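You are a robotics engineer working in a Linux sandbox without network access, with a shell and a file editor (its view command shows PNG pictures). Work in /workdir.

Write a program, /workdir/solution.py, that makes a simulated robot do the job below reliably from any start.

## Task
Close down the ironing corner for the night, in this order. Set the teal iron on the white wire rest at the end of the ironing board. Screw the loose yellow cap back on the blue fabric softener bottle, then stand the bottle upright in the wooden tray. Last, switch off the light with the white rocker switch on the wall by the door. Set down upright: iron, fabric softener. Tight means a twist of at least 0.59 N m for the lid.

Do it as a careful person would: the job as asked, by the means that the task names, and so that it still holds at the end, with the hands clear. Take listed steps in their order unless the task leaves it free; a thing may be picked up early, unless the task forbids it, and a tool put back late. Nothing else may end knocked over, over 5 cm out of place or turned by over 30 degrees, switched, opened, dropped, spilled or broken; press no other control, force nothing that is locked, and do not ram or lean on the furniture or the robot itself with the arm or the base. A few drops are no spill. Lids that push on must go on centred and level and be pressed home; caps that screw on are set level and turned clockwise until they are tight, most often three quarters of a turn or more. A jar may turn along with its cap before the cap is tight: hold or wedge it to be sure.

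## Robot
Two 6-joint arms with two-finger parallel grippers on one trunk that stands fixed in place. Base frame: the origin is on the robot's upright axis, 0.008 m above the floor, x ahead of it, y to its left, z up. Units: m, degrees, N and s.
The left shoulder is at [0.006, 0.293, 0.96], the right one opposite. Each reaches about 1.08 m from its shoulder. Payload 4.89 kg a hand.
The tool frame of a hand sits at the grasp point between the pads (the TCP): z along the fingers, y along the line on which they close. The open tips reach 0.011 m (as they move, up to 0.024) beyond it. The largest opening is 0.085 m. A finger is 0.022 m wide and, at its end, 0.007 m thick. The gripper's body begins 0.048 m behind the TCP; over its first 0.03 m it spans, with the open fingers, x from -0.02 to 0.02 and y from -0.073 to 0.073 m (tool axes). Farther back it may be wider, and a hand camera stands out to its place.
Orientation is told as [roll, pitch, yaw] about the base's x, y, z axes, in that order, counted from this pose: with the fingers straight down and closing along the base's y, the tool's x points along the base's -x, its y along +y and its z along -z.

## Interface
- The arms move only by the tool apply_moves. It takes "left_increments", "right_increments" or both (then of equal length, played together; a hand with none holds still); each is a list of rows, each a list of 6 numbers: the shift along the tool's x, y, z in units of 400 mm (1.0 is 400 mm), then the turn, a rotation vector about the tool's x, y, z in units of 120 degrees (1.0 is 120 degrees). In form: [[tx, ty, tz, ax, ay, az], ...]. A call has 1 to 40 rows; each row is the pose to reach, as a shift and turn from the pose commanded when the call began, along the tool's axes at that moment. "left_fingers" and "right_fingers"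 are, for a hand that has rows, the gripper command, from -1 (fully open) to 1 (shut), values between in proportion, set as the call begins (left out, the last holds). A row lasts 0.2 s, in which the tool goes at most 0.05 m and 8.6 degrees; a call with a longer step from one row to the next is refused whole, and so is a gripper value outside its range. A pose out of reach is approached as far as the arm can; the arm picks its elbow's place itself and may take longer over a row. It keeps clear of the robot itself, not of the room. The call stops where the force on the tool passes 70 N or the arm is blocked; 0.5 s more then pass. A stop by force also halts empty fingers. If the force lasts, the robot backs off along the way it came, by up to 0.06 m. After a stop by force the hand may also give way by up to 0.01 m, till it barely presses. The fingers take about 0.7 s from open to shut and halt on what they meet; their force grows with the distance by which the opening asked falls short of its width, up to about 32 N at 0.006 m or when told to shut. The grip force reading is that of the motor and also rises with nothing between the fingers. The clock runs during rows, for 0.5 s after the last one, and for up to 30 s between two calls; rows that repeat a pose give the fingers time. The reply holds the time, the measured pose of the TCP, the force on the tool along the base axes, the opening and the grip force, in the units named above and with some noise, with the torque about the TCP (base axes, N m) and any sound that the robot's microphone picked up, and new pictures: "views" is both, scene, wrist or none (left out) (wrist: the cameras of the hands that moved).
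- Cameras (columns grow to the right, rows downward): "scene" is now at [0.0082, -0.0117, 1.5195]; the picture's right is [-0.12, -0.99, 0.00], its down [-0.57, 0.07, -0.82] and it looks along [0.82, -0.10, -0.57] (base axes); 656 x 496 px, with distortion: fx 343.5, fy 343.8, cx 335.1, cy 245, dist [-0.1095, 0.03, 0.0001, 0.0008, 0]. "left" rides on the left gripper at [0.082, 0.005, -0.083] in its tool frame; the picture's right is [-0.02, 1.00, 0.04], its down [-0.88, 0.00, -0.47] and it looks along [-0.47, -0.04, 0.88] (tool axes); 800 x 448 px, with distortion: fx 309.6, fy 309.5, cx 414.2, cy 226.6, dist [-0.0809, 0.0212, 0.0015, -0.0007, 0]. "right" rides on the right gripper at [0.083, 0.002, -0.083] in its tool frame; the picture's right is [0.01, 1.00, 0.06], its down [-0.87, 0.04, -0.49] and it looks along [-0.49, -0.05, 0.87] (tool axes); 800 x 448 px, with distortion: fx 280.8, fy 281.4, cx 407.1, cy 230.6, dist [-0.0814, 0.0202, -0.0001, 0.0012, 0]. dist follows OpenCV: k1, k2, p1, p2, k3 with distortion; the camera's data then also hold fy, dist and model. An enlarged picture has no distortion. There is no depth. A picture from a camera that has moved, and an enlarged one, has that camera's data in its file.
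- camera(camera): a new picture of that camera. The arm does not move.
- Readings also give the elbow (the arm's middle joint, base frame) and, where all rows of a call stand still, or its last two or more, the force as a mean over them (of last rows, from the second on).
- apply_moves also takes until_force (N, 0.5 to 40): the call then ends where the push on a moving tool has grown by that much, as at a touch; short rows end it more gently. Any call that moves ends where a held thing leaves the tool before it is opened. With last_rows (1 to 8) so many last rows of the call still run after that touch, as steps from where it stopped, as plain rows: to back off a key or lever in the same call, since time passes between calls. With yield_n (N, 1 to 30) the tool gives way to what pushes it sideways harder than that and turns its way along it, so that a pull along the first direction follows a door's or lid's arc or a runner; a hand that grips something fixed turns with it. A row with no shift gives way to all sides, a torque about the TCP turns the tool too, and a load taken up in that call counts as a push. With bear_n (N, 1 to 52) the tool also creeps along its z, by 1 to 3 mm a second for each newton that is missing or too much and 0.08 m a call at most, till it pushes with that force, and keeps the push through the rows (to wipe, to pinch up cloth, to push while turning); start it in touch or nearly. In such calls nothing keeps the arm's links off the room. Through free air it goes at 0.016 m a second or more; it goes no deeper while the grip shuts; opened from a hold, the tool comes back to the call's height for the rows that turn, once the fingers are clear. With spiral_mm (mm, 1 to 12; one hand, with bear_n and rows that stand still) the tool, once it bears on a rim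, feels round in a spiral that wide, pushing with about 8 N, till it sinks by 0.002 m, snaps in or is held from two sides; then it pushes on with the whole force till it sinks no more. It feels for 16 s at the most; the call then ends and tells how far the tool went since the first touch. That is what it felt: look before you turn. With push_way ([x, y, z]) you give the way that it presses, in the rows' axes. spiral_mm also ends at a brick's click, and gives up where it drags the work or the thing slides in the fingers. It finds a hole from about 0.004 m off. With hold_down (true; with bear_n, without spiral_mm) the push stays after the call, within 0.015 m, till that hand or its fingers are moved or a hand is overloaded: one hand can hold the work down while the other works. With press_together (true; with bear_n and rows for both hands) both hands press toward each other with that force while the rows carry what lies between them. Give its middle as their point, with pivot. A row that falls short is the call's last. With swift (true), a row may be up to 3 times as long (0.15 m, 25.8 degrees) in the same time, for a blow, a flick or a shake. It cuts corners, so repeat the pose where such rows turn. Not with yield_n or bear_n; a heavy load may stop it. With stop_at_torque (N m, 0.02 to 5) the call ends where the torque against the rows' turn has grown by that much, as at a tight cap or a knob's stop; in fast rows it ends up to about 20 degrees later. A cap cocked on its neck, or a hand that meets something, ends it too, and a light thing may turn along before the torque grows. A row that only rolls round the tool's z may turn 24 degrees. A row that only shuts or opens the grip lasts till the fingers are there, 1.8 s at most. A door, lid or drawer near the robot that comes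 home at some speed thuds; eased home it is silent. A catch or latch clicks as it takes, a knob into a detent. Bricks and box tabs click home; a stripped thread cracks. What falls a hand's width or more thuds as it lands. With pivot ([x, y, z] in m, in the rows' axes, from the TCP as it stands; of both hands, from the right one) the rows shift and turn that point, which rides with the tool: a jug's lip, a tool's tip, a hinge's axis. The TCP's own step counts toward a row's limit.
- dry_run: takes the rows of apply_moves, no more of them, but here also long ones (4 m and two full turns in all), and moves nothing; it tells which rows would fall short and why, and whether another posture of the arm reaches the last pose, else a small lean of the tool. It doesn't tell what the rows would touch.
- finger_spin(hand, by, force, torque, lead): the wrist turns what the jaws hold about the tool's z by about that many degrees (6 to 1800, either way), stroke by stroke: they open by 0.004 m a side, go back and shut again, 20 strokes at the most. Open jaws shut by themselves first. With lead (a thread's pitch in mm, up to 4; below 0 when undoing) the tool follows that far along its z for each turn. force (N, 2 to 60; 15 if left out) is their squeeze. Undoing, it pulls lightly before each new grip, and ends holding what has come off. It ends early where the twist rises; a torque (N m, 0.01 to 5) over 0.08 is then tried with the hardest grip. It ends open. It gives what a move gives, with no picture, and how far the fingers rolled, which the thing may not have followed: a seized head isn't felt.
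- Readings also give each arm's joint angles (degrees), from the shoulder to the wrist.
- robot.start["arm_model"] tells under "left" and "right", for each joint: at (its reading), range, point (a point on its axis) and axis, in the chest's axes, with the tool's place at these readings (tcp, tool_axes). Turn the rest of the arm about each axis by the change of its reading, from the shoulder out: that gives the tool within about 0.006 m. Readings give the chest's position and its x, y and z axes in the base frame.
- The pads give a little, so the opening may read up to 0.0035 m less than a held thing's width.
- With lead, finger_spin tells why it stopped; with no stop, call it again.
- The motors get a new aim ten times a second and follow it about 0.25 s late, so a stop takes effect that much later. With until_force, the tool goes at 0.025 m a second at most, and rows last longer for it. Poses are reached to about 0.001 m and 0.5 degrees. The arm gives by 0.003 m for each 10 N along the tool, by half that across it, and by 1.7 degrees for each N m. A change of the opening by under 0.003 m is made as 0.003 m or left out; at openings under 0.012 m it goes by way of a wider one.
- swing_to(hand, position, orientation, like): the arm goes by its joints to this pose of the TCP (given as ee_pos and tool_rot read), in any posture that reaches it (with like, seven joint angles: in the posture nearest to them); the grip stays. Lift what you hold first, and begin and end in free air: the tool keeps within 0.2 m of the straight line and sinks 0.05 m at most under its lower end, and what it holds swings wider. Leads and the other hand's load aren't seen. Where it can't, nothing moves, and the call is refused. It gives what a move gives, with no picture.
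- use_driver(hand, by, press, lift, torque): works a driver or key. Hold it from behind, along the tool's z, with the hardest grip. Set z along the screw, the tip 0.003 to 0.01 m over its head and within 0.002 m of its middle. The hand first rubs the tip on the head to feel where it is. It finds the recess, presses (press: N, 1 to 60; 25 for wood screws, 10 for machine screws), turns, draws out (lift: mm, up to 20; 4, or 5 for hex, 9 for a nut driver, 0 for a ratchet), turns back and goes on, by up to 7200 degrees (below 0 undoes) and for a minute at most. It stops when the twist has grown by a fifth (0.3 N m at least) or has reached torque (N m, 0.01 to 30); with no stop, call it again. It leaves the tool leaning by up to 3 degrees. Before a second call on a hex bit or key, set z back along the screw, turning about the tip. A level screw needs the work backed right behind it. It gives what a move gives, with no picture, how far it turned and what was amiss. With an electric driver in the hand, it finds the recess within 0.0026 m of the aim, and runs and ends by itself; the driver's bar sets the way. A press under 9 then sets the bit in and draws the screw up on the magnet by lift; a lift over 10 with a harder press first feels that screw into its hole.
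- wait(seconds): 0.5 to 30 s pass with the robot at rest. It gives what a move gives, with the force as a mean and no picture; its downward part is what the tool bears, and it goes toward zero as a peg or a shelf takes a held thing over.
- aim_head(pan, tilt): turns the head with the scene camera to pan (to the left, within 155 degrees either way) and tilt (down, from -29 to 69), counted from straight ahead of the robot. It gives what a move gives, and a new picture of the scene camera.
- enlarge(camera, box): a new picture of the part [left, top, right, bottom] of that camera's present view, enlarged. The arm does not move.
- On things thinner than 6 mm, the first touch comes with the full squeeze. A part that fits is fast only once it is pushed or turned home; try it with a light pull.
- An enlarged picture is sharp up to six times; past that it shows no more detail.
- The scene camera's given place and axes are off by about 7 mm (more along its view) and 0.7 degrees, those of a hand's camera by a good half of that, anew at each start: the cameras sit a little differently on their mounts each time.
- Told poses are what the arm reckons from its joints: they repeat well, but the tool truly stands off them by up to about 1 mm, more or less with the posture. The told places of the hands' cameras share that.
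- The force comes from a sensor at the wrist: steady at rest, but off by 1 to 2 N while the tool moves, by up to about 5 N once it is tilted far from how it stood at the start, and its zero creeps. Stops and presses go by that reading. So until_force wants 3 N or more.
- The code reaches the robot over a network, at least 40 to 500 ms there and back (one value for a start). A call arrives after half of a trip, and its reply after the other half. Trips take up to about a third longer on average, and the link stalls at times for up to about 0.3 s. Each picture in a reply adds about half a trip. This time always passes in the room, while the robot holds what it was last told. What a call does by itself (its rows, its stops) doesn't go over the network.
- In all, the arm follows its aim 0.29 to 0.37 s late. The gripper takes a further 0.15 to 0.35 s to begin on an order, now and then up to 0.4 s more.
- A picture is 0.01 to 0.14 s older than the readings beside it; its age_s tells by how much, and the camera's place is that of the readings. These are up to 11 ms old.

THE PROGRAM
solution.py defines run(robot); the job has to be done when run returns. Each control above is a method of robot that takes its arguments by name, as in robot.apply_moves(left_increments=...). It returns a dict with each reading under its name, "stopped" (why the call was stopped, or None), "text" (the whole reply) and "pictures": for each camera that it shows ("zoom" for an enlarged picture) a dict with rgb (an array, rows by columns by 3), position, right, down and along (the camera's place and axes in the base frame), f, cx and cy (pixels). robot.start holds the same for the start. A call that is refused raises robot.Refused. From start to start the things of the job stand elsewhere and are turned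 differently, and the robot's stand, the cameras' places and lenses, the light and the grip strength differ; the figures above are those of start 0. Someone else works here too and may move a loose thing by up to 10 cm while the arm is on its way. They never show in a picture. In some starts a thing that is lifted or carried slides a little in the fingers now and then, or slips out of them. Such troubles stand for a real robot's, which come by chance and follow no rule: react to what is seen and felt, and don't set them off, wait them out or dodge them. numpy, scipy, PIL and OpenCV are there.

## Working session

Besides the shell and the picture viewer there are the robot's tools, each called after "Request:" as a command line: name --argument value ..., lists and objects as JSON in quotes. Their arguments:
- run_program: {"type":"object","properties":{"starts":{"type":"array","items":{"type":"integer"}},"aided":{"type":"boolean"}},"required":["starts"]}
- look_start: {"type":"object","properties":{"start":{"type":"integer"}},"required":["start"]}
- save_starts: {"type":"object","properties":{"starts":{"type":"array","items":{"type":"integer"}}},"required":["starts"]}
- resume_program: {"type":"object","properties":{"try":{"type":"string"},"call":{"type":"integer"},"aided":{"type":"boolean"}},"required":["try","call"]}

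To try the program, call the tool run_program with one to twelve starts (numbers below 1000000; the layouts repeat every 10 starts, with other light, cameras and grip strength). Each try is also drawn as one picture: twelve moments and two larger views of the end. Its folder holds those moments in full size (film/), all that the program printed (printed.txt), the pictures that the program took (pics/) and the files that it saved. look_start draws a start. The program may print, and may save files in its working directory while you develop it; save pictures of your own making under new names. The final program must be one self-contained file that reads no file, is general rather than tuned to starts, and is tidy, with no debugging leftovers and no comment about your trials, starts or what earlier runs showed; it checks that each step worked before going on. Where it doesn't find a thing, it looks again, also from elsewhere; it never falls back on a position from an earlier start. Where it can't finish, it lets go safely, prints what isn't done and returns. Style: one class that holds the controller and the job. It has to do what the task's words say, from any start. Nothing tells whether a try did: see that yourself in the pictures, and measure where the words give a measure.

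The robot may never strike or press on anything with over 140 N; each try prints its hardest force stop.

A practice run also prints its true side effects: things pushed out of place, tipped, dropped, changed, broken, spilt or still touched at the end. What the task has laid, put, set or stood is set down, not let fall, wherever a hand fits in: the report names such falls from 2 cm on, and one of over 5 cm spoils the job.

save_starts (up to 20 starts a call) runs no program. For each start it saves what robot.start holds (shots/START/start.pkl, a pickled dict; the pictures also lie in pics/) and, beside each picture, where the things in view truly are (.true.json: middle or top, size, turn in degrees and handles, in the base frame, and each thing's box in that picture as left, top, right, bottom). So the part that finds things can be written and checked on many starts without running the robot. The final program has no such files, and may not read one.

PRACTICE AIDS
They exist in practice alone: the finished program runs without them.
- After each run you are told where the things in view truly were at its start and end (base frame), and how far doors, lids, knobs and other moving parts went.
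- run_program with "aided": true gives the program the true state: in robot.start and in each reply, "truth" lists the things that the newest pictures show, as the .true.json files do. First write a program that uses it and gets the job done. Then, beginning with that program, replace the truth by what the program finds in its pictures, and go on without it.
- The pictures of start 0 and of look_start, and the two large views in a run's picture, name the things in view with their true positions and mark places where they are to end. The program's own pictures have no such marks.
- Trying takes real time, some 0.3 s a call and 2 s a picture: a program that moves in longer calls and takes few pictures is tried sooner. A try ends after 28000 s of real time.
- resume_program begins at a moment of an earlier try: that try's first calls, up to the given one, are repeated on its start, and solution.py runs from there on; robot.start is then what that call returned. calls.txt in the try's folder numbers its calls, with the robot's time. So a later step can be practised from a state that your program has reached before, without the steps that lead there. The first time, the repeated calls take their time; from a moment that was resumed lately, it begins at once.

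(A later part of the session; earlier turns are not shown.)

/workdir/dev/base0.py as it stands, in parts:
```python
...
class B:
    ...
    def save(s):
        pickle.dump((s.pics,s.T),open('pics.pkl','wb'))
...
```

```bash
cd /workdir && sed -n 850,1269p solution.py
```

```text
        """How far points lie inside the tray's outer rim, seen from above."""
        corner = self.body("tray").max(axis=0)
        return inset(points, self.things["tray"]["pose"], -corner, corner)

    def on_neck(self, name, thing):
        return name == "cap" and norm((thing["pose"] - self.things["bottle"]["pose"])[:2, 3]) < 0.025

    def supports(self, name):
        """The spots on which the thing may stand."""
        neck = self.things["bottle"]["pose"][:3, 3] + np.linspace(CAP_SEAT * UP, NECK_TOP * UP, 7 * (name == "cap"))
        return np.concatenate([apply(self.board, BOARD_SPOTS), neck])

    def stood(self, name, thing):
        """The thing at rest on whatever is under it; a tumbled cap stays on its side or its top."""
        place, nod = thing["pose"][:3, 3], 90 * round(tilt_of(thing["pose"]) / 90)
        level = self.board[2, 3] - apply(pose(nod=nod), SOLID[name] * thing["size"])[:, 2].min()
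        if self.on_neck(name, thing):
            level = np.clip(place[2], level + CAP_SEAT, level + NECK_TOP)
        elif apply(inv(self.board), place)[0] < 0.03:
            level -= REST_DROP
        elif name != "tray" and self.tray_room(place) > 0:
            level += TRAY_FLOOR
        return dict(thing, pose=pose((*place[:2], level), yaw_of(thing["pose"] @ pose(nod=-nod)), nod=nod))

    def observe(self, views, focus=None):
        """Brings the things up to date; tells for each one that was seen whether it has moved."""
        moved = {}
        for name in self.things.keys() - {held["name"] for held in self.held.values() if held}:
            known = rated(views, name, self.stood(name, self.things[name]))
            thing = match_thing(views, name, [known], rise=0.03 if self.on_neck(name, known) else 0)
            if thing["match"] < WELL_SEEN:
                found = find_thing(views, name, self.supports(name), known["size"], rise=0.004)
                if found["match"] > thing["match"] + 0.04:
                    thing = match_thing(views, name, [self.stood(name, found)])
            if thing["match"] > SEEN and thing["share"] > 0.3:
                shift = norm(apply(thing["pose"], SOLID[name]) - apply(known["pose"], SOLID[name]), axis=1).max()
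                moved[name] = shift > 0.012 and (thing["match"] - known["match"]) * thing["share"] > 0.07
                self.things[name] = thing if moved[name] or name == focus else known
        return moved

    def side_views(self, hand, name, count):
        """Views of a thing that the hand takes from different sides."""
        heading, pitch = combinations(range(0, 360, 20), (50, 70))
        height, best_pitch = (0.24, 50) if name == "bottle" else (0.13, 70)
        tools = backed(hand_pose(self.things[name]["pose"][:3, 3] + height * UP, heading, pitch), 0.14)
        costs, views = self.cost(hand, tools) + abs(wrist_roll(hand, tools)) / 200 + (pitch != best_pitch), []
        while len(views) < count and costs.min() < BLOCKED:
            best = costs.argmin()
            self.travel(hand, tools[best])
            views.append(self.look(hand))
            costs[np.cos(np.radians(heading - heading[best])) > 0.4] = BLOCKED
        return views

    def scene_changed(self, hand, focus=None):
        """Looks with the hand and the head; tells whether anything has moved or the focus doesn't show."""
        moved = self.observe([self.look(hand), self.overview()], focus)
        return any(moved.values()) or bool(focus) and focus not in moved

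    def search(self, name):
        """Makes sure where a thing is, looking from other sides if the head doesn't see it."""
        if name in self.observe([self.overview()]):
            return
        for hand in HANDS:
            if not self.held[hand]:
                views = self.side_views(hand, name, 3)
                self.travel(hand, PARKED[hand])
                if name in self.observe(views + [self.look(hand), self.turn_head(0, 40)], name):
                    return
        raise RuntimeError(f"the {name} isn't to be seen")

    # ------------------------------------------------------------ handling

    def approach(self, hand, name, grasp):
        """Comes at a thing in stages, with a look at each; tells whether the fingers got round it."""
        self.travel(hand, backed(self.things[name]["pose"] @ grasp, STAND_OFF))
        self.settle(hand)
        if self.scene_changed(hand, name):
            return False
        tool = self.things[name]["pose"] @ grasp
        for distance in (0.055, 0):
            if self.feel(hand, backed(tool, distance), 6) or self.scene_changed(hand):
                self.move(hand, backed(tool, STAND_OFF))
                return False
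        return True

    def take(self, name, plan, width):
        """Grasps a thing as the plan says, planning anew whenever things have moved; gives the hand and the goal."""
        for _ in range(4):
            hand, grasp, goal = plan()
            if not self.held[partner(hand)]:
                self.travel(partner(hand), PARKED[partner(hand)])
            if self.approach(hand, name, grasp):
                tare = self.state[hand + "_ft_force"][2]
                self.grip(hand, 0)
                if abs(self.width(hand) - width * self.things[name]["size"][1]) < 0.008:
                    self.held[hand] = {"name": name, "pose": inv(grasp), "width": self.width(hand),
                                       "from": self.aim[hand], "tare": tare, "hangs": False}
                    return hand, goal
                self.release(hand)
            self.search(name)
        raise RuntimeError(f"the {name} can't be grasped")

    def lift(self, hand):
        """Lifts what the hand holds off what bears it; from then on its weight is watched."""
        held = self.held[hand]
        if not held["hangs"]:
            self.move(hand, shifted(self.aim[hand], 0.02 * UP))
        held.update(hangs=held["name"] in LEAST_WEIGHT, jolted=False)

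    def set_down(self, hand):
        """Lowers what the hand holds until something bears it, and lets go; an unexpected touch is tried again."""
        name, self.held[hand]["hangs"] = self.held[hand]["name"], False
        height = (self.aim[hand] - self.things[name]["pose"] + self.stood(name, self.things[name])["pose"])[2, 3]
        lowest = shifted(self.aim[hand], (height - 0.025 - self.aim[hand][2, 3]) * UP)
        while self.feel(hand, lowest, max(self.load(hand) + 1, 4)):
            if abs(self.aim[hand][2, 3] - height) < 0.004:
                self.release(hand)
                return
            height = self.aim[hand][2, 3]
        raise RuntimeError(f"nothing bears the {name}")

    def release(self, hand):
        self.held[hand] = None
        self.grip(hand, FULL_OPENING)
        self.move(hand, backed(self.aim[hand], RETREAT))

    def relocate(self, name, goals, hover):
        """Moves a thing to the best of its goals, which are worked out anew as things move."""
        hand, goal = self.take(name, lambda: self.plan_move(name, *goals()), GRIP_WIDTH[name])
        grasp = inv(self.held[hand]["pose"])
        self.lift(hand)
        for _ in range(4):
            self.travel(hand, shifted(goal @ grasp, hover * UP))
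            if not self.scene_changed(hand):
                break
            places, dislikes = goals()
            goal = places[self.goal_costs(name, hand, grasp[None], places, dislikes).argmin()]
        self.set_down(hand)
        self.scene_changed(hand, name)

    def withdraw(self, hand, anywhere):
        """Parks the hand. It sets its load down right there if the board is free, else where it took it."""
        self.check_hold(hand)
        held = self.held[hand]
        if held and gap(self.aim[hand], held["from"])[0] > 0.008:
            name = held["name"]
            points = apply(self.stood(name, self.things[name])["pose"], self.body(name))
            overhang = np.maximum(-inset(points, self.board, *BOARD_BOXES[0]), 0).mean()
            if not anywhere and (overhang > 0.005 or sum(self.crowding(points, -0.004, [name])) >= BLOCKED):
                self.lift(hand)
                self.travel(hand, shifted(held["from"], 0.04 * UP))
            self.set_down(hand)
        elif self.width(hand) < 0.08:
            self.release(hand)
        self.travel(hand, PARKED[hand])

    def attempt(self, words, step, *arguments):
        try:
            step(*arguments)
        except (RuntimeError, self.robot.Refused) as trouble:
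            print(f"Trying to {words}: {trouble}.")

    def clear_hands(self):
        """Empties and parks both hands, and has a look at how things stand."""
        for anywhere in (False, False, True):
            for hand in sorted(HANDS, key=lambda side: -self.aim[side][2, 3]):
                self.attempt(f"withdraw the {hand} hand", self.withdraw, hand, anywhere)
        if self.things and not self.light_off:
            self.observe([self.overview()])

    # ------------------------------------------------------------ the steps

    def survey(self):
        """Looks round, calibrates the cameras and finds the things, the board and the switch."""
        aside = (0, 1, -1)[self.surveys % 3]
        self.surveys += 1
        views = self.survey_views
        recent = slice(len(views) * (self.surveys > 1), None)
        for hand, places in LOOKOUTS.items():
            for position, heading, pitch in places:
                lookout = hand_pose(position, heading - 20 * abs(aside), pitch - 10 * aside)
                self.travel(hand, shifted(lookout, (0, 0.03 * aside, 0)))
                views.append(self.look(hand))
        views.append(self.turn_head(20 * aside, 40))
        self.mounts = calibrate(views)
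        for view in views:
            view["pose"] = view["told"] @ self.mounts[view["camera"]]
        found = {}
        for name in COLOURED:
            sizing = {"stretch": 0.1} if name == "tray" else {"grow": 0.03}
            found[name] = find_thing(views[recent], name, WORKSPACE, np.ones(3), rise=0.05, **sizing)
            if found[name]["match"] < SEEN:
                raise RuntimeError(f"the {name} isn't to be seen")
        foot = np.mean([thing["pose"][:3, 3] for thing in found.values()], axis=0)
        plane = pose((0.65, 0, foot[2] - WIRE_DROP))
        rough = search_pattern(views, REST_PATTERN, [plane], (0.55, 0.7), range(0, 360, 3))
        rest = fit_pattern(views, REST_PATTERN, rough, turn=1.5)
        if rest is None or box_distance(apply(inv(rest), foot), *BOARD_BOXES[0]) > 0.05:
            raise RuntimeError("the wire rest isn't to be seen")
        board = shifted(rest, WIRE_DROP * UP)
        facing = board @ pose(heading=0 if inv(board)[1, 3] > 0 else 180)
        walls = [facing @ pose((0, -distance, 0.33), lean=-90) for distance in np.arange(0.2, 0.6, 0.008)]
        wall_views = [view for view in views if view["camera"] != "left"]
        rough = search_pattern(wall_views, SWITCH_PATTERN, walls, (0.55, 0.2), [0])
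        views.append(self.zoom(apply(rough, SWITCH_PATTERN[:, 0])))
        self.switch = fit_pattern(views, SWITCH_PATTERN, rough)
        if self.switch is None:
            raise RuntimeError("the switch isn't to be seen")
        self.board, self.things = board, found
        self.boxes += [(board, *box) for box in BOARD_BOXES]
        self.walls += [(self.switch, *box) for box in WALL_BOXES]
        if aside:
            self.turn_head(0, 40)

    def rest_iron(self):
        self.search("iron")
        self.relocate("iron", lambda: (self.board @ IRON_SEATS, np.zeros(2)), REST_DROP + 0.02)

    def work_spots(self):
        """Free places on the board where both hands get at the bottle, with their costs."""
        spots = self.board @ pose_grid(np.arange(0.145, 0.5, 0.035), np.linspace(-0.12, 0.12, 9), range(0, 180, 15))
        spots = spots[inset(apply(spots, self.body("bottle")), self.board, *BOARD_BOXES[0]).min(axis=1) > 0.025]
        crowded = sum(self.crowding(apply(spots, self.body("bottle")), -0.004, ["bottle"]))
        costs = self.capping_costs(spots, crowded).min(axis=1)
        best = np.argsort(costs)[:8]
        return np.concatenate([spots[best], spots[best] @ pose(heading=180)]), np.tile(costs[best], 2)

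    def make_room(self):
        """Moves the cap if it is in the way, and the bottle if it is much easier to cap elsewhere."""
        lowest = self.work_spots()[1].min()
        if lowest >= BLOCKED:
            self.move_cap(0)
            lowest = self.work_spots()[1].min()
        if self.capping_costs(self.things["bottle"]["pose"][None]).min() > lowest + 3:
            self.relocate("bottle", self.work_spots, 0.02)

    def plan_hold(self):
        costs = self.capping_costs(self.things["bottle"]["pose"][None])[0]
        if costs.min() >= BLOCKED:
            raise RuntimeError("the hands don't both get at the bottle")
        return "right", self.holds()[costs.argmin()], None

    def plan_cap(self):
        picks = self.things["cap"]["pose"] @ CAP_GRASPS
        costs = self.reach_cost("left", picks, "cap") + (wrist_roll("left", picks) / 150) ** 2
        if costs.min() >= BLOCKED:
            raise RuntimeError("the left hand doesn't get at the cap")
        return "left", CAP_GRASPS[costs.argmin()], None

    def laid_cap(self, heading, nod):
        """The cap at rest about its present middle, with this heading on the board and this nod."""
        turn = pose(self.outline("cap").mean(axis=0), yaw_of(self.board) + heading, nod=nod)
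        return self.stood("cap", dict(self.things["cap"], pose=turn @ pose(-self.body("cap").mean(axis=0))))

    def cap_spots(self, nod):
        """Poses of the cap with this nod on free parts of the board, with their costs."""
        x, y, heading = combinations((0.28, 0.34, 0.4, 0.46), (-0.08, 0.01, 0.1), range(-90, 270, 30))
        spots = self.board @ pose(np.column_stack([x, y, 0 * x]), heading)
        costs = sum(self.crowding(spots[:, None, :3, 3], 0.045, ["cap"])) + abs(heading - 90) / 10 * (nod == 90)
        costs += self.reach_cost("left", spots[:, None] @ CAP_GRASPS[::6], "cap").min(axis=1)
        costs += 1.5 / norm((spots - self.things["bottle"]["pose"])[:, :2, 3], axis=1)
        return spots @ pose((self.laid_cap(0, nod)["pose"] - self.board)[2, 3] * UP, nod=nod), costs

    def move_cap(self, nod):
        self.relocate("cap", lambda: self.cap_spots(nod), 0.02)

    def feel_cap_top(self):
        """Tells by touch whether a cap that stands on end has its closed top up."""
        hand, grasp, _ = self.plan_cap()
        tool = self.things["cap"]["pose"] @ grasp
        self.travel(partner(hand), PARKED[partner(hand)])
        self.travel(hand, backed(tool, STAND_OFF))
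        self.grip(hand, 0)
        touched = self.feel(hand, backed(tool, 0.018), 4)
        self.move(hand, backed(tool, STAND_OFF))
        self.grip(hand, FULL_OPENING)
        return touched

    def right_cap(self):
        """Looks how the cap has come to lie, takes it into the open and rolls it until its mouth is down."""
        starts = [self.laid_cap(*turn) for turn in ((0, 0), (22, 90), (67, 90), (112, 90), (157, 90))]
        self.things["cap"] = match_thing(self.side_views("left", "cap", 3), "cap", starts, shift=0.02, turn=0.5)
        self.move_cap(90 if lying(self.things["cap"]) else 0)
        for _ in range(4):
            if lying(self.things["cap"]):
                self.move_cap(0)
            elif self.feel_cap_top():
                return
            else:
                self.things["cap"] = self.laid_cap(90, 180)
                self.move_cap(90)
        raise RuntimeError("the cap can't be turned mouth down")

    def close_bottle(self):
        """The right hand holds the bottle on the board while the left hand screws the cap on."""
        self.search("bottle")
        self.search("cap")
        on_neck = self.on_neck("cap", self.things["cap"])
        if not on_neck:
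            if self.cap_handled:
                self.right_cap()
            self.make_room()
        self.take("bottle", self.plan_hold, GRIP_WIDTH["body"])
        views = self.side_views("left", "bottle", 2)
        bottle = match_thing(views, "bottle", [self.things["bottle"]], rise=0.002, tilt=0.02)
        if bottle["match"] < SEEN:
            raise RuntimeError("the bottle's neck isn't to be seen")
        self.take("cap", self.plan_cap, GRIP_WIDTH["cap"])
        self.cap_handled = True
        on_thread = on_neck and self.feel("left", shifted(self.aim["left"], 0.04 * UP), 5)
        if not on_thread:
            self.seat_cap("left", apply(bottle["pose"], NECK_TOP * bottle["size"] * UP))
        self.tighten_cap("left")

    def seat_cap(self, hand, mouth):
        """Brings the cap level over the bottle's mouth and feels it down over the neck."""
        tools = pose(mouth, np.arange(0, 360, 15)) @ inv(self.held[hand]["pose"])
        on_rim = tools[np.argmin(self.cost(hand, shifted(tools, 0.025 * UP)) + (wrist_roll(hand, tools) / 100) ** 2)]
        self.travel(hand, shifted(on_rim, 0.025 * UP))
        for spiral in (6, 11):
            touched = self.feel(hand, shifted(on_rim, -0.042 * UP), 4)
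            seated = max(on_rim[2, 3], self.aim[hand][2, 3]) - 0.014
            if self.aim[hand][2, 3] > seated:
                self.dwell(hand, 5, bear_n=10, spiral_mm=spiral)
            if touched and self.aim[hand][2, 3] <= seated:
                return
            self.move(hand, shifted(on_rim, 0.025 * UP))
        raise RuntimeError("the cap doesn't go over the neck")

    def tighten_cap(self, hand):
        """Turns the seated cap until it is tight; if it binds at once, it is backed off and started anew."""
        self.dwell(hand, 10, bear_n=10)
        self.held[hand], rolled = None, 0.0
        for torque in (0.8, 0.7, 0.7):
            if self.cap_tight:
                self.call("finger_spin", hand=hand, by=-180, force=25, lead=-3)
            reply = self.call("finger_spin", hand=hand, by=720, force=15, torque=torque, lead=3)
            rolled += reply["fingers rolled"]
            self.cap_tight = "torque asked" in (reply["stopped"] or "")
            if self.cap_tight and rolled > 120:
                break
        self.settle(hand)
        self.release(hand)
        if not self.cap_tight:
            raise RuntimeError("the cap doesn't get tight")
        del self.things["cap"]

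    def tray_spots(self):
        """Places for the bottle in the tray, disliked the more the nearer they are to its rim."""
        spots = self.things["tray"]["pose"] @ pose_grid((0, -0.035, 0.035), (0, -0.025, 0.025), range(0, 360, 30))
        room = self.tray_room(apply(spots, self.body("bottle"))).min(axis=1)
        best = room > min(0.015, room.max() - 0.005)
        return shifted(spots[best], TRAY_FLOOR * UP), (0.025 / room[best]) ** 2

    def stow_bottle(self):
        self.search("tray")
        self.search("bottle")
        self.relocate("bottle", self.tray_spots, 0.047 - TRAY_FLOOR)

    def press_rocker(self, hand, below, force):
        """Presses the rocker so far below its middle with the edge of the shut fingers."""
        turn, pitch = combinations((-20, -10, 0, 10, 20), (25, 35, 50))
        spot, out = apply(self.switch, (0, below, ROCKER_FACE)), self.switch[:3, 2]
        tools = hand_pose(spot, yaw_of(self.switch) - 90 + turn, pitch) @ pose((0.011, 0, -0.024))
        costs = self.cost(hand, tools) + self.cost(hand, shifted(tools, 0.08 * out))
        tool = tools[np.argmin(costs + abs(turn) / 20 + pitch / 8)]
        self.travel(hand, shifted(tool, 0.08 * out))
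        self.settle(hand)
        self.move(hand, shifted(tool, 0.025 * out))
        self.feel(hand, shifted(tool, -0.025 * out), force)
        self.move(hand, shifted(tool, 0.08 * out))

    def switch_off(self):
        """Presses the rocker, harder each time, until the room is seen to go dark."""
        lit = self.overview()["rgb"].mean()
        self.grip("right", 0)
        for below, force in ((0.009, 12), (0.012, 25), (0.007, 42), (-0.009, 25)):
            self.press_rocker("right", below, force)
            self.light_off = self.overview()["rgb"].mean() < 0.6 * lit
            if self.light_off:
                self.grip("right", FULL_OPENING)
                return
        raise RuntimeError("the light stays on")

    # ------------------------------------------------------------ the whole

    def iron_rests(self):
        return np.all(np.abs(apply(inv(self.board @ IRON_SEATS[0]), self.outline("iron"))[:, :2]) < (0.17, 0.075))

    def bottle_in_tray(self):
        return self.tray_room(self.outline("bottle")).min() > 0

    def open_steps(self):
        """The steps that are still to be done as things stand, in their order."""
        known = self.board is not None
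        steps = [
            ("find the things", known, self.survey),
            ("set the iron on the wire rest", known and self.iron_rests(), self.rest_iron),
            ("screw the cap on the bottle", self.cap_tight, self.close_bottle),
            ("stand the bottle in the tray", known and self.bottle_in_tray(), self.stow_bottle),
            ("switch off the light", self.light_off, self.switch_off),
        ]
        return [(words, step) for words, done, step in steps if not done]

    def run(self):
        """Takes the first open step again and again, with the hands cleared in between, until none is left."""
        tries = collections.Counter()
        while steps := self.open_steps():
            words, step = steps[0]
            tries[words] += 1
            if tries[words] > (3 if step == self.survey else 9):
                print("Not done: " + "; ".join(words for words, _ in steps) + ".")
                return
            self.attempt(words, step)
            self.clear_hands()
        print("The ironing corner is closed down.")


def run(robot):
    IroningCorner(robot).run()
```

View /workdir/runs/032_start63/film.png

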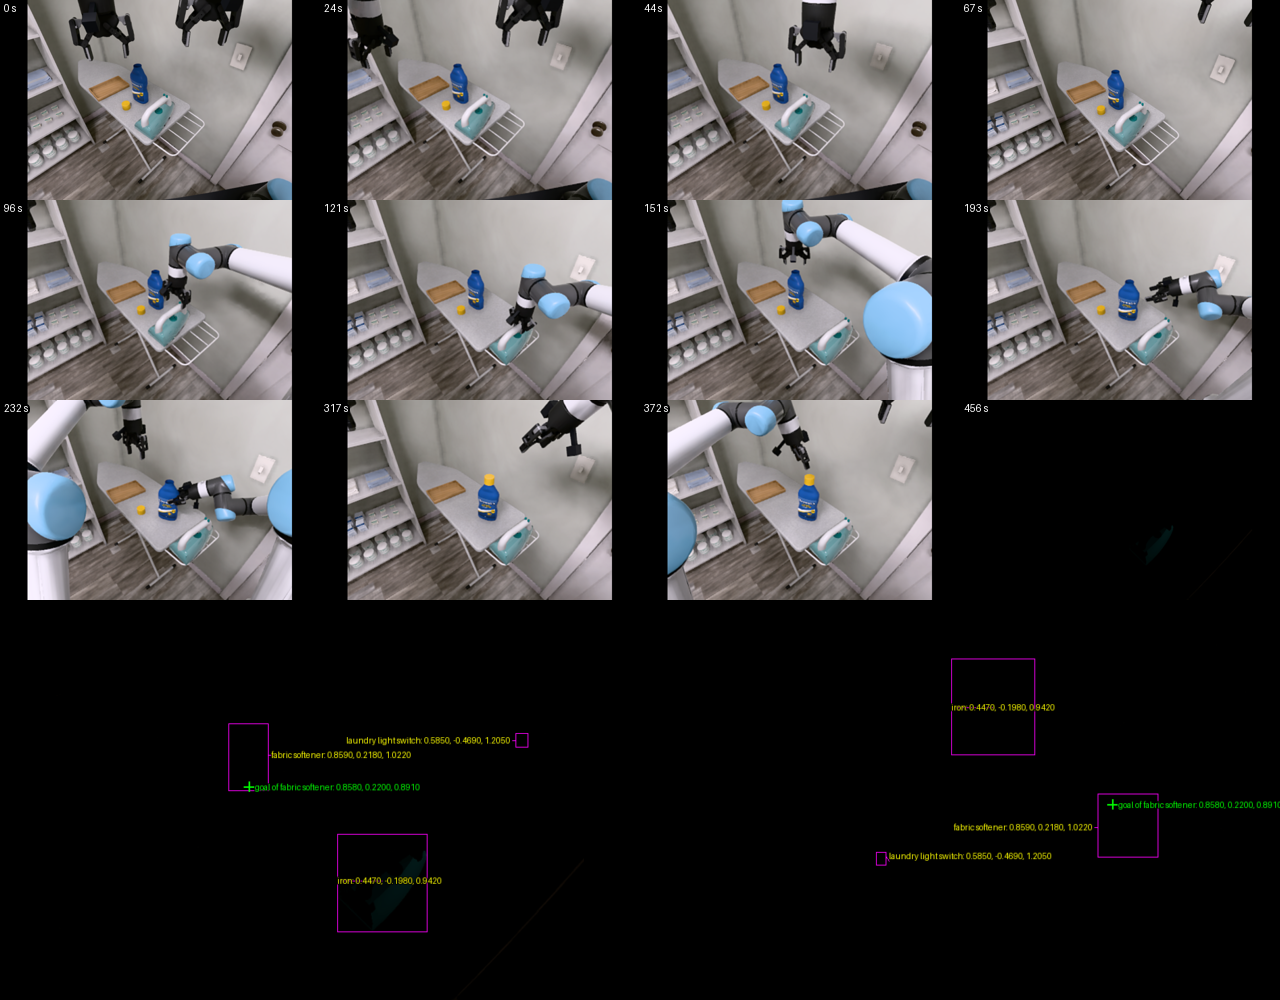

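```bash
cd /workdir && cat > v/lastlit.py <<'E'
import sys,glob,numpy as np
from PIL import Image, ImageDraw
runs=sorted(glob.glob('runs/%s_start*'%sys.argv[1]))
W,H=400,330
cols=4
out=Image.new('RGB',(W*cols,H*((len(runs)+cols-1)//cols)))
for i,r in enumerate(runs):
    fs=sorted(glob.glob(r+'/pics/*zoom*.png'))
    for f in fs[::-1]:
        im=Image.open(f).convert('RGB')
        if np.asarray(im).mean()>50: break
    im.thumbnail((W,H))
    ImageDraw.Draw(im).text((4,4),r[-7:]+' '+f.split('/')[-1],fill=(255,0,0))
    out.paste(im,(W*(i%cols),H*(i//cols)))
out.save('v/lastlit.png')
E
python3 v/lastlit.py 032; for r in runs/032_*; do echo $r; grep -i "finger_spin" $r/calls.txt | cut -c1-300; done
```

```text
runs/032_start60
160 358.6 s finger_spin
runs/032_start61
152 297.7 s finger_spin
runs/032_start62
154 349.9 s finger_spin
runs/032_start63
152 298.4 s finger_spin
runs/032_start64
156 369.9 s finger_spin
runs/032_start65
155 319.9 s finger_spin
runs/032_start66
182 325.1 s finger_spin
runs/032_start67
152 315.5 s finger_spin
runs/032_start68
165 316.3 s finger_spin
runs/032_start69
150 356.4 s finger_spin
```

View /workdir/v/lastlit.png

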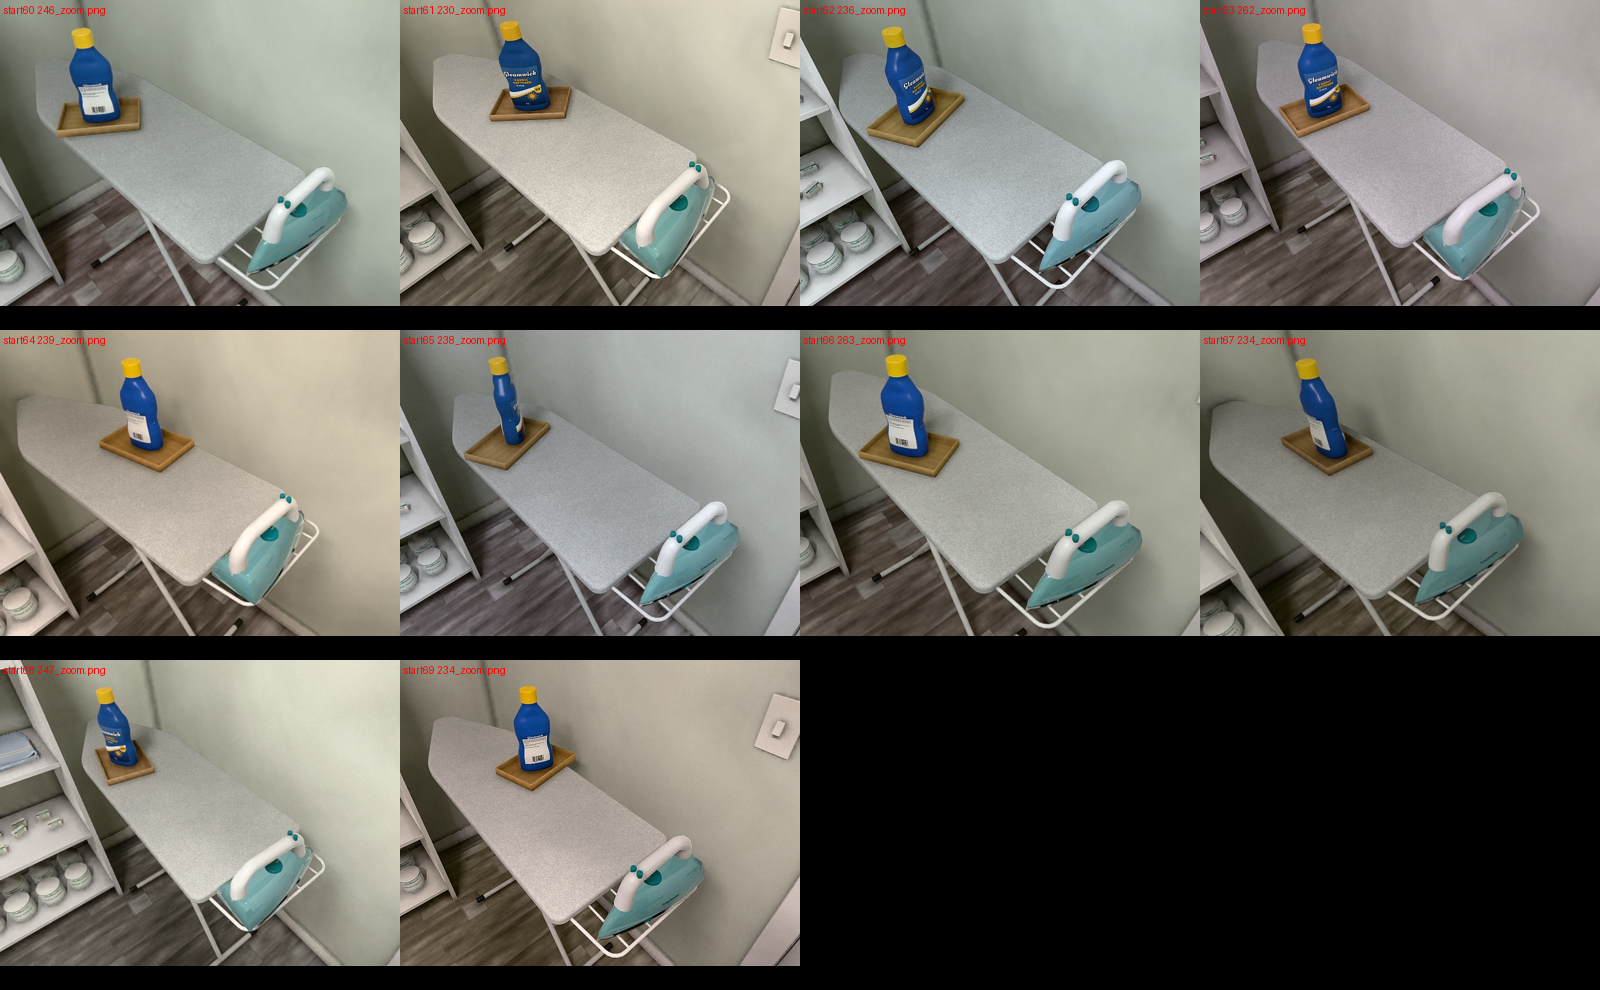

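Request:
run_program --starts '[70,71,72,73,74,75,76,77,78,79,80,81]'

```text
start 70: the program ran to its end; ended at 402 s after 211 calls; force stops 0; side effects: none; picture: runs/033_start70/film.png
truly, at the start (base frame, m): iron middle [0.698, -0.072, 0.947], turned -40.0 degrees; ironing board iron rest top [0.532, -0.136, 0.853], turned 46.0 degrees; fabric softener middle [0.863, 0.174, 1.003], turned 129.0 degrees; guest amenity tray top [0.949, 0.38, 0.878], turned -80.0 degrees; laundry light switch middle [0.615, -0.386, 1.193], turned to 12.0 degrees (shut -12.0, open 12.0)
truly, at the end (base frame, m): iron middle [0.524, -0.14, 0.929], turned -44.0 degrees; fabric softener middle [0.95, 0.382, 1.009], turned 101.0 degrees; guest amenity tray top [0.949, 0.38, 0.878], turned -80.0 degrees; laundry light switch middle [0.615, -0.386, 1.192], turned to -12.0 degrees (shut -12.0, open 12.0)
truly, parts that move: laundry light switch turns from -12 (shut) to 12 (open) degrees: 12 at the start, -12 to 12 on the way, -12 at the end; iron heat dial turns from 0 (shut) to 270 (open) degrees: 0 at the start, 0 to 0 on the way, 0 at the end; laundry door knob turns from 0 (shut) to 50 (open) degrees: -0 at the start, -0 to -0 on the way, -0 at the end
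The ironing corner is closed down.

start 71: the program ran to its end; ended at 360 s after 206 calls; force stops 0; side effects: none; picture: runs/033_start71/film.png
truly, at the start (base frame, m): iron middle [0.498, 0.057, 0.959], turned 125.0 degrees; ironing board iron rest top [0.457, -0.053, 0.864], turned 50.0 degrees; fabric softener middle [0.747, 0.155, 1.015], turned -140.0 degrees; guest amenity tray top [0.871, 0.388, 0.889], turned -87.0 degrees; laundry light switch middle [0.654, -0.28, 1.205], turned to 12.0 degrees (shut -12.0, open 12.0); iron heat dial middle [0.489, 0.069, 0.962], turned to 0.0 degrees (shut 0.0, open 270.0)
truly, at the end (base frame, m): iron middle [0.45, -0.057, 0.941], turned 139.0 degrees; fabric softener middle [0.869, 0.388, 1.02], turned -87.0 degrees; guest amenity tray top [0.871, 0.388, 0.889], turned -87.0 degrees; laundry light switch middle [0.654, -0.28, 1.204], turned to -12.0 degrees (shut -12.0, open 12.0)
truly, parts that move: laundry light switch turns from -12 (shut) to 12 (open) degrees: 12 at the start, -12 to 12 on the way, -12 at the end; iron heat dial turns from 0 (shut) to 270 (open) degrees: 0 at the start, 0 to 0 on the way, 0 at the end; laundry door knob turns from 0 (shut) to 50 (open) degrees: -0 at the start, -0 to -0 on the way, -0 at the end
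The ironing corner is closed down.

start 72: the program ran to its end; ended at 381 s after 209 calls; force stops 0; side effects: none; picture: runs/033_start72/film.png
truly, at the start (base frame, m): iron middle [0.524, 0.119, 0.955], turned -57.0 degrees; ironing board iron rest top [0.461, -0.038, 0.861], turned 48.0 degrees; fabric softener middle [0.707, 0.156, 1.011], turned -75.0 degrees; guest amenity tray top [0.842, 0.442, 0.886], turned -18.0 degrees; laundry light switch middle [0.663, -0.382, 1.201], turned to 12.0 degrees (shut -12.0, open 12.0); iron heat dial middle [0.532, 0.107, 0.959], turned to 0.0 degrees (shut 0.0, open 270.0)
truly, at the end (base frame, m): iron middle [0.454, -0.042, 0.937], turned -42.0 degrees; fabric softener middle [0.842, 0.442, 1.018], turned -18.0 degrees; guest amenity tray top [0.842, 0.442, 0.886], turned -18.0 degrees; laundry light switch middle [0.663, -0.382, 1.2], turned to -12.0 degrees (shut -12.0, open 12.0)
truly, parts that move: laundry light switch turns from -12 (shut) to 12 (open) degrees: 12 at the start, -12 to 12 on the way, -12 at the end; iron heat dial turns from 0 (shut) to 270 (open) degrees: 0 at the start, 0 to 0 on the way, 0 at the end; laundry door knob turns from 0 (shut) to 50 (open) degrees: -0 at the start, -0 to -0 on the way, -0 at the end
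The ironing corner is closed down.

start 73: the program ran to its end; ended at 402 s after 224 calls; force stops 0; side effects: none; picture: runs/033_start73/film.png
truly, at the start (base frame, m): iron middle [0.539, -0.089, 0.96], turned 134.0 degrees; ironing board iron rest top [0.453, -0.193, 0.866], turned 39.0 degrees; fabric softener middle [0.719, 0.009, 1.016], turned -138.0 degrees; guest amenity tray top [0.859, 0.22, 0.891], turned -55.0 degrees; laundry light switch middle [0.585, -0.469, 1.206], turned to 12.0 degrees (shut -12.0, open 12.0); iron heat dial middle [0.529, -0.079, 0.964], turned to 0.0 degrees (shut 0.0, open 270.0)
truly, at the end (base frame, m): iron middle [0.446, -0.196, 0.942], turned 128.0 degrees; fabric softener middle [0.872, 0.217, 1.022], turned -56.0 degrees; guest amenity tray top [0.859, 0.22, 0.891], turned -55.0 degrees; laundry light switch middle [0.585, -0.469, 1.205], turned to -12.0 degrees (shut -12.0, open 12.0)
truly, parts that move: laundry light switch turns from -12 (shut) to 12 (open) degrees: 12 at the start, -12 to 12 on the way, -12 at the end; iron heat dial turns from 0 (shut) to 270 (open) degrees: 0 at the start, 0 to 0 on the way, 0 at the end; laundry door knob turns from 0 (shut) to 50 (open) degrees: -0 at the start, -0 to -0 on the way, -0 at the end
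The ironing corner is closed down.

start 74: the program ran to its end; ended at 485 s after 222 calls; force stops 0; side effects: none; picture: runs/033_start74/film.png
truly, at the start (base frame, m): iron middle [0.754, 0.028, 0.947], turned -146.0 degrees; ironing board iron rest top [0.541, -0.058, 0.853], turned 50.0 degrees; fabric softener middle [0.761, 0.4, 1.003], turned 7.0 degrees; guest amenity tray top [0.946, 0.3, 0.878], turned 58.0 degrees; laundry light switch middle [0.655, -0.387, 1.193], turned to 12.0 degrees (shut -12.0, open 12.0)
truly, at the end (base frame, m): iron middle [0.535, -0.063, 0.929], turned 140.0 degrees; fabric softener middle [0.949, 0.3, 1.009], turned 62.0 degrees; guest amenity tray top [0.946, 0.3, 0.878], turned 58.0 degrees; laundry light switch middle [0.655, -0.387, 1.192], turned to -12.0 degrees (shut -12.0, open 12.0)
truly, parts that move: laundry light switch turns from -12 (shut) to 12 (open) degrees: 12 at the start, -12 to 12 on the way, -12 at the end; iron heat dial turns from 0 (shut) to 270 (open) degrees: 0 at the start, 0 to 0 on the way, 0 at the end; laundry door knob turns from 0 (shut) to 50 (open) degrees: -0 at the start, -0 to -0 on the way, -0 at the end
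The ironing corner is closed down.

start 75: the program ran to its end; ended at 408 s after 214 calls; force stops 0; side effects: none; picture: runs/033_start75/film.png
truly, at the start (base frame, m): iron middle [0.583, -0.01, 0.95], turned -36.0 degrees; ironing board iron rest top [0.482, -0.126, 0.856], turned 43.0 degrees; fabric softener middle [0.799, -0.041, 1.006], turned 38.0 degrees; guest amenity tray top [0.961, 0.38, 0.881], turned -21.0 degrees; laundry light switch middle [0.667, -0.36, 1.196], turned to 12.0 degrees (shut -12.0, open 12.0)
truly, at the end (base frame, m): iron middle [0.474, -0.13, 0.932], turned -47.0 degrees; fabric softener middle [0.962, 0.379, 1.012], turned -20.0 degrees; guest amenity tray top [0.961, 0.38, 0.881], turned -21.0 degrees; laundry light switch middle [0.667, -0.36, 1.195], turned to -12.0 degrees (shut -12.0, open 12.0)
truly, parts that move: laundry light switch turns from -12 (shut) to 12 (open) degrees: 12 at the start, -12 to 12 on the way, -12 at the end; iron heat dial turns from 0 (shut) to 270 (open) degrees: 0 at the start, 0 to 0 on the way, 0 at the end; laundry door knob turns from 0 (shut) to 50 (open) degrees: -0 at the start, -0 to -0 on the way, -0 at the end
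The ironing corner is closed down.

start 76: the program ran to its end; ended at 387 s after 207 calls; force stops 0; side effects: none; picture: runs/033_start76/film.png
truly, at the start (base frame, m): iron middle [0.613, -0.069, 0.964], turned -37.0 degrees; ironing board iron rest top [0.484, -0.181, 0.87], turned 39.0 degrees; fabric softener middle [0.738, 0.008, 1.02], turned -16.0 degrees; guest amenity tray top [0.863, 0.212, 0.894], turned -111.0 degrees; laundry light switch middle [0.644, -0.435, 1.21], turned to 12.0 degrees (shut -12.0, open 12.0)
truly, at the end (base frame, m): iron middle [0.476, -0.184, 0.946], turned -50.0 degrees; fabric softener middle [0.859, 0.212, 1.026], turned 71.0 degrees; laundry light switch middle [0.644, -0.435, 1.209], turned to -12.0 degrees (shut -12.0, open 12.0)
truly, parts that move: laundry light switch turns from -12 (shut) to 12 (open) degrees: 12 at the start, -12 to 12 on the way, -12 at the end; iron heat dial turns from 0 (shut) to 270 (open) degrees: 0 at the start, 0 to 0 on the way, 0 at the end; laundry door knob turns from 0 (shut) to 50 (open) degrees: -0 at the start, -0 to -0 on the way, -0 at the end
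The ironing corner is closed down.

start 77: the program ran to its end; ended at 498 s after 215 calls; force stops 0; side effects: none; picture: runs/033_start77/film.png
truly, at the start (base frame, m): iron middle [0.695, 0.196, 0.957], turned -41.0 degrees; ironing board iron rest top [0.576, 0.057, 0.863], turned 51.0 degrees; fabric softener middle [0.805, 0.251, 1.013], turned 130.0 degrees; guest amenity tray top [1.007, 0.489, 0.888], turned -130.0 degrees; laundry light switch middle [0.671, -0.297, 1.203], turned to 12.0 degrees (shut -12.0, open 12.0)
truly, at the end (base frame, m): iron middle [0.569, 0.052, 0.939], turned -40.0 degrees; fabric softener middle [0.984, 0.468, 1.019], turned 52.0 degrees; laundry light switch middle [0.671, -0.297, 1.202], turned to -12.0 degrees (shut -12.0, open 12.0)
truly, parts that move: laundry light switch turns from -12 (shut) to 12 (open) degrees: 12 at the start, -12 to 12 on the way, -12 at the end; iron heat dial turns from 0 (shut) to 270 (open) degrees: 0 at the start, 0 to 0 on the way, 0 at the end; laundry door knob turns from 0 (shut) to 50 (open) degrees: -0 at the start, -0 to -0 on the way, -0 at the end
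The ironing corner is closed down.

start 78: the program ran to its end; ended at 438 s after 212 calls; force stops 0; side effects: none; picture: runs/033_start78/film.png
truly, at the start (base frame, m): iron middle [0.612, 0.003, 0.955], turned 93.0 degrees; ironing board iron rest top [0.459, -0.072, 0.86], turned 41.0 degrees; fabric softener middle [0.818, 0.186, 1.011], turned -32.0 degrees; guest amenity tray top [0.963, 0.447, 0.885], turned -150.0 degrees; laundry light switch middle [0.583, -0.402, 1.201], turned to 12.0 degrees (shut -12.0, open 12.0)
truly, at the end (base frame, m): iron middle [0.452, -0.076, 0.937], turned 131.0 degrees; fabric softener middle [0.968, 0.446, 1.017], turned -117.0 degrees; guest amenity tray top [0.963, 0.447, 0.885], turned -150.0 degrees; laundry light switch middle [0.583, -0.402, 1.2], turned to -12.0 degrees (shut -12.0, open 12.0)
truly, parts that move: laundry light switch turns from -12 (shut) to 12 (open) degrees: 12 at the start, -12 to 12 on the way, -12 at the end; iron heat dial turns from 0 (shut) to 270 (open) degrees: 0 at the start, 0 to 0 on the way, 0 at the end; laundry door knob turns from 0 (shut) to 50 (open) degrees: -0 at the start, -0 to -0 on the way, -0 at the end
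The ironing corner is closed down.

start 79: the program ran to its end; ended at 442 s after 209 calls; force stops 0; side effects: none; picture: runs/033_start79/film.png
truly, at the start (base frame, m): iron middle [0.579, -0.009, 0.96], turned -61.0 degrees; ironing board iron rest top [0.432, -0.124, 0.865], turned 40.0 degrees; fabric softener middle [0.719, 0.032, 1.015], turned -34.0 degrees; guest amenity tray top [0.943, 0.169, 0.89], turned 144.0 degrees; laundry light switch middle [0.59, -0.38, 1.205], turned to 12.0 degrees (shut -12.0, open 12.0)
truly, at the end (base frame, m): iron middle [0.423, -0.127, 0.941], turned -50.0 degrees; fabric softener middle [0.945, 0.166, 1.022], turned 114.0 degrees; guest amenity tray top [0.943, 0.169, 0.89], turned 144.0 degrees; laundry light switch middle [0.59, -0.38, 1.204], turned to -12.0 degrees (shut -12.0, open 12.0)
truly, parts that move: laundry light switch turns from -12 (shut) to 12 (open) degrees: 12 at the start, -12 to 12 on the way, -12 at the end; iron heat dial turns from 0 (shut) to 270 (open) degrees: 0 at the start, 0 to 0 on the way, 0 at the end; laundry door knob turns from 0 (shut) to 50 (open) degrees: -0 at the start, -0 to -0 on the way, -0 at the end
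The ironing corner is closed down.

start 80: the program ran to its end; ended at 408 s after 209 calls; force stops 0; side effects: none; picture: runs/033_start80/film.png
truly, at the start (base frame, m): iron middle [0.698, -0.072, 0.947], turned -40.0 degrees; ironing board iron rest top [0.532, -0.136, 0.853], turned 46.0 degrees; fabric softener middle [0.863, 0.174, 1.003], turned 129.0 degrees; guest amenity tray top [0.949, 0.38, 0.878], turned -80.0 degrees; laundry light switch middle [0.615, -0.386, 1.193], turned to 12.0 degrees (shut -12.0, open 12.0)
truly, at the end (base frame, m): iron middle [0.523, -0.14, 0.929], turned -44.0 degrees; fabric softener middle [0.947, 0.381, 1.009], turned 101.0 degrees; guest amenity tray top [0.949, 0.38, 0.878], turned -80.0 degrees; laundry light switch middle [0.615, -0.386, 1.192], turned to -12.0 degrees (shut -12.0, open 12.0)
truly, parts that move: laundry light switch turns from -12 (shut) to 12 (open) degrees: 12 at the start, -12 to 12 on the way, -12 at the end; iron heat dial turns from 0 (shut) to 270 (open) degrees: 0 at the start, 0 to 0 on the way, 0 at the end; laundry door knob turns from 0 (shut) to 50 (open) degrees: -0 at the start, -0 to -0 on the way, -0 at the end
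The ironing corner is closed down.

start 81: the program ran to its end; ended at 417 s after 208 calls; force stops 0; side effects: none; picture: runs/033_start81/film.png
truly, at the start (base frame, m): iron middle [0.498, 0.057, 0.959], turned 125.0 degrees; ironing board iron rest top [0.457, -0.053, 0.864], turned 50.0 degrees; fabric softener middle [0.747, 0.155, 1.015], turned -140.0 degrees; guest amenity tray top [0.871, 0.388, 0.889], turned -87.0 degrees; laundry light switch middle [0.654, -0.28, 1.205], turned to 12.0 degrees (shut -12.0, open 12.0); iron heat dial middle [0.489, 0.069, 0.962], turned to 0.0 degrees (shut 0.0, open 270.0)
truly, at the end (base frame, m): iron middle [0.451, -0.057, 0.941], turned 139.0 degrees; fabric softener middle [0.87, 0.389, 1.02], turned -86.0 degrees; guest amenity tray top [0.871, 0.388, 0.889], turned -87.0 degrees; laundry light switch middle [0.654, -0.28, 1.204], turned to -12.0 degrees (shut -12.0, open 12.0)
truly, parts that move: laundry light switch turns from -12 (shut) to 12 (open) degrees: 12 at the start, -12 to 12 on the way, -12 at the end; iron heat dial turns from 0 (shut) to 270 (open) degrees: 0 at the start, 0 to 0 on the way, 0 at the end; laundry door knob turns from 0 (shut) to 50 (open) degrees: -0 at the start, -0 to -0 on the way, -0 at the end
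The ironing corner is closed down.
```

```bash
cd /workdir && python3 v/lastlit.py 033; for r in runs/033_*; do echo $r $(grep -c "finger_spin" $r/calls.txt) $(cmp $r/solution.py solution.py && echo same); done; cat dev/build.sh; cat dev/hook_base.py | head -60; grep -h -i "finger_spin" -A2 runs/02*/debug.txt | cut -c1-600 | head -20
```

```text
runs/033_start70 1 same
runs/033_start71 1 same
runs/033_start72 1 same
runs/033_start73 1 same
runs/033_start74 1 same
runs/033_start75 1 same
runs/033_start76 1 same
runs/033_start77 1 same
runs/033_start78 1 same
runs/033_start79 1 same
runs/033_start80 1 same
runs/033_start81 1 same
#!/bin/bash
cd /workdir
if [ "$1" = final ]; then cat parts/[0-8]*.py > solution.py; else cat parts/[0-8]*.py dev/debug_tail.py $1 > solution.py; fi
python3 -m py_compile solution.py && wc -l solution.py

def _restore(job,px,run):
    job.__dict__.update(_p.load(open(f'/workdir/runs/{run}/job.pkl','rb')))
    job.boxes += [(job.board, *box) for box in BOARD_BOXES];job.walls += [(job.switch, *box) for box in WALL_BOXES]
    job.turn_head(0,40)
    job.things.setdefault('cap',{'size':np.ones(3),'pose':job.board@pose((.34,.1,0))})
    job.overview()
    for n,k in _N.items():
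        t=px.T.get(k)
        if t: job.things[n]=job.stood(n,dict(job.things[n],pose=pose(t.get('centre',t.get('top')),t['yaw'])))
```

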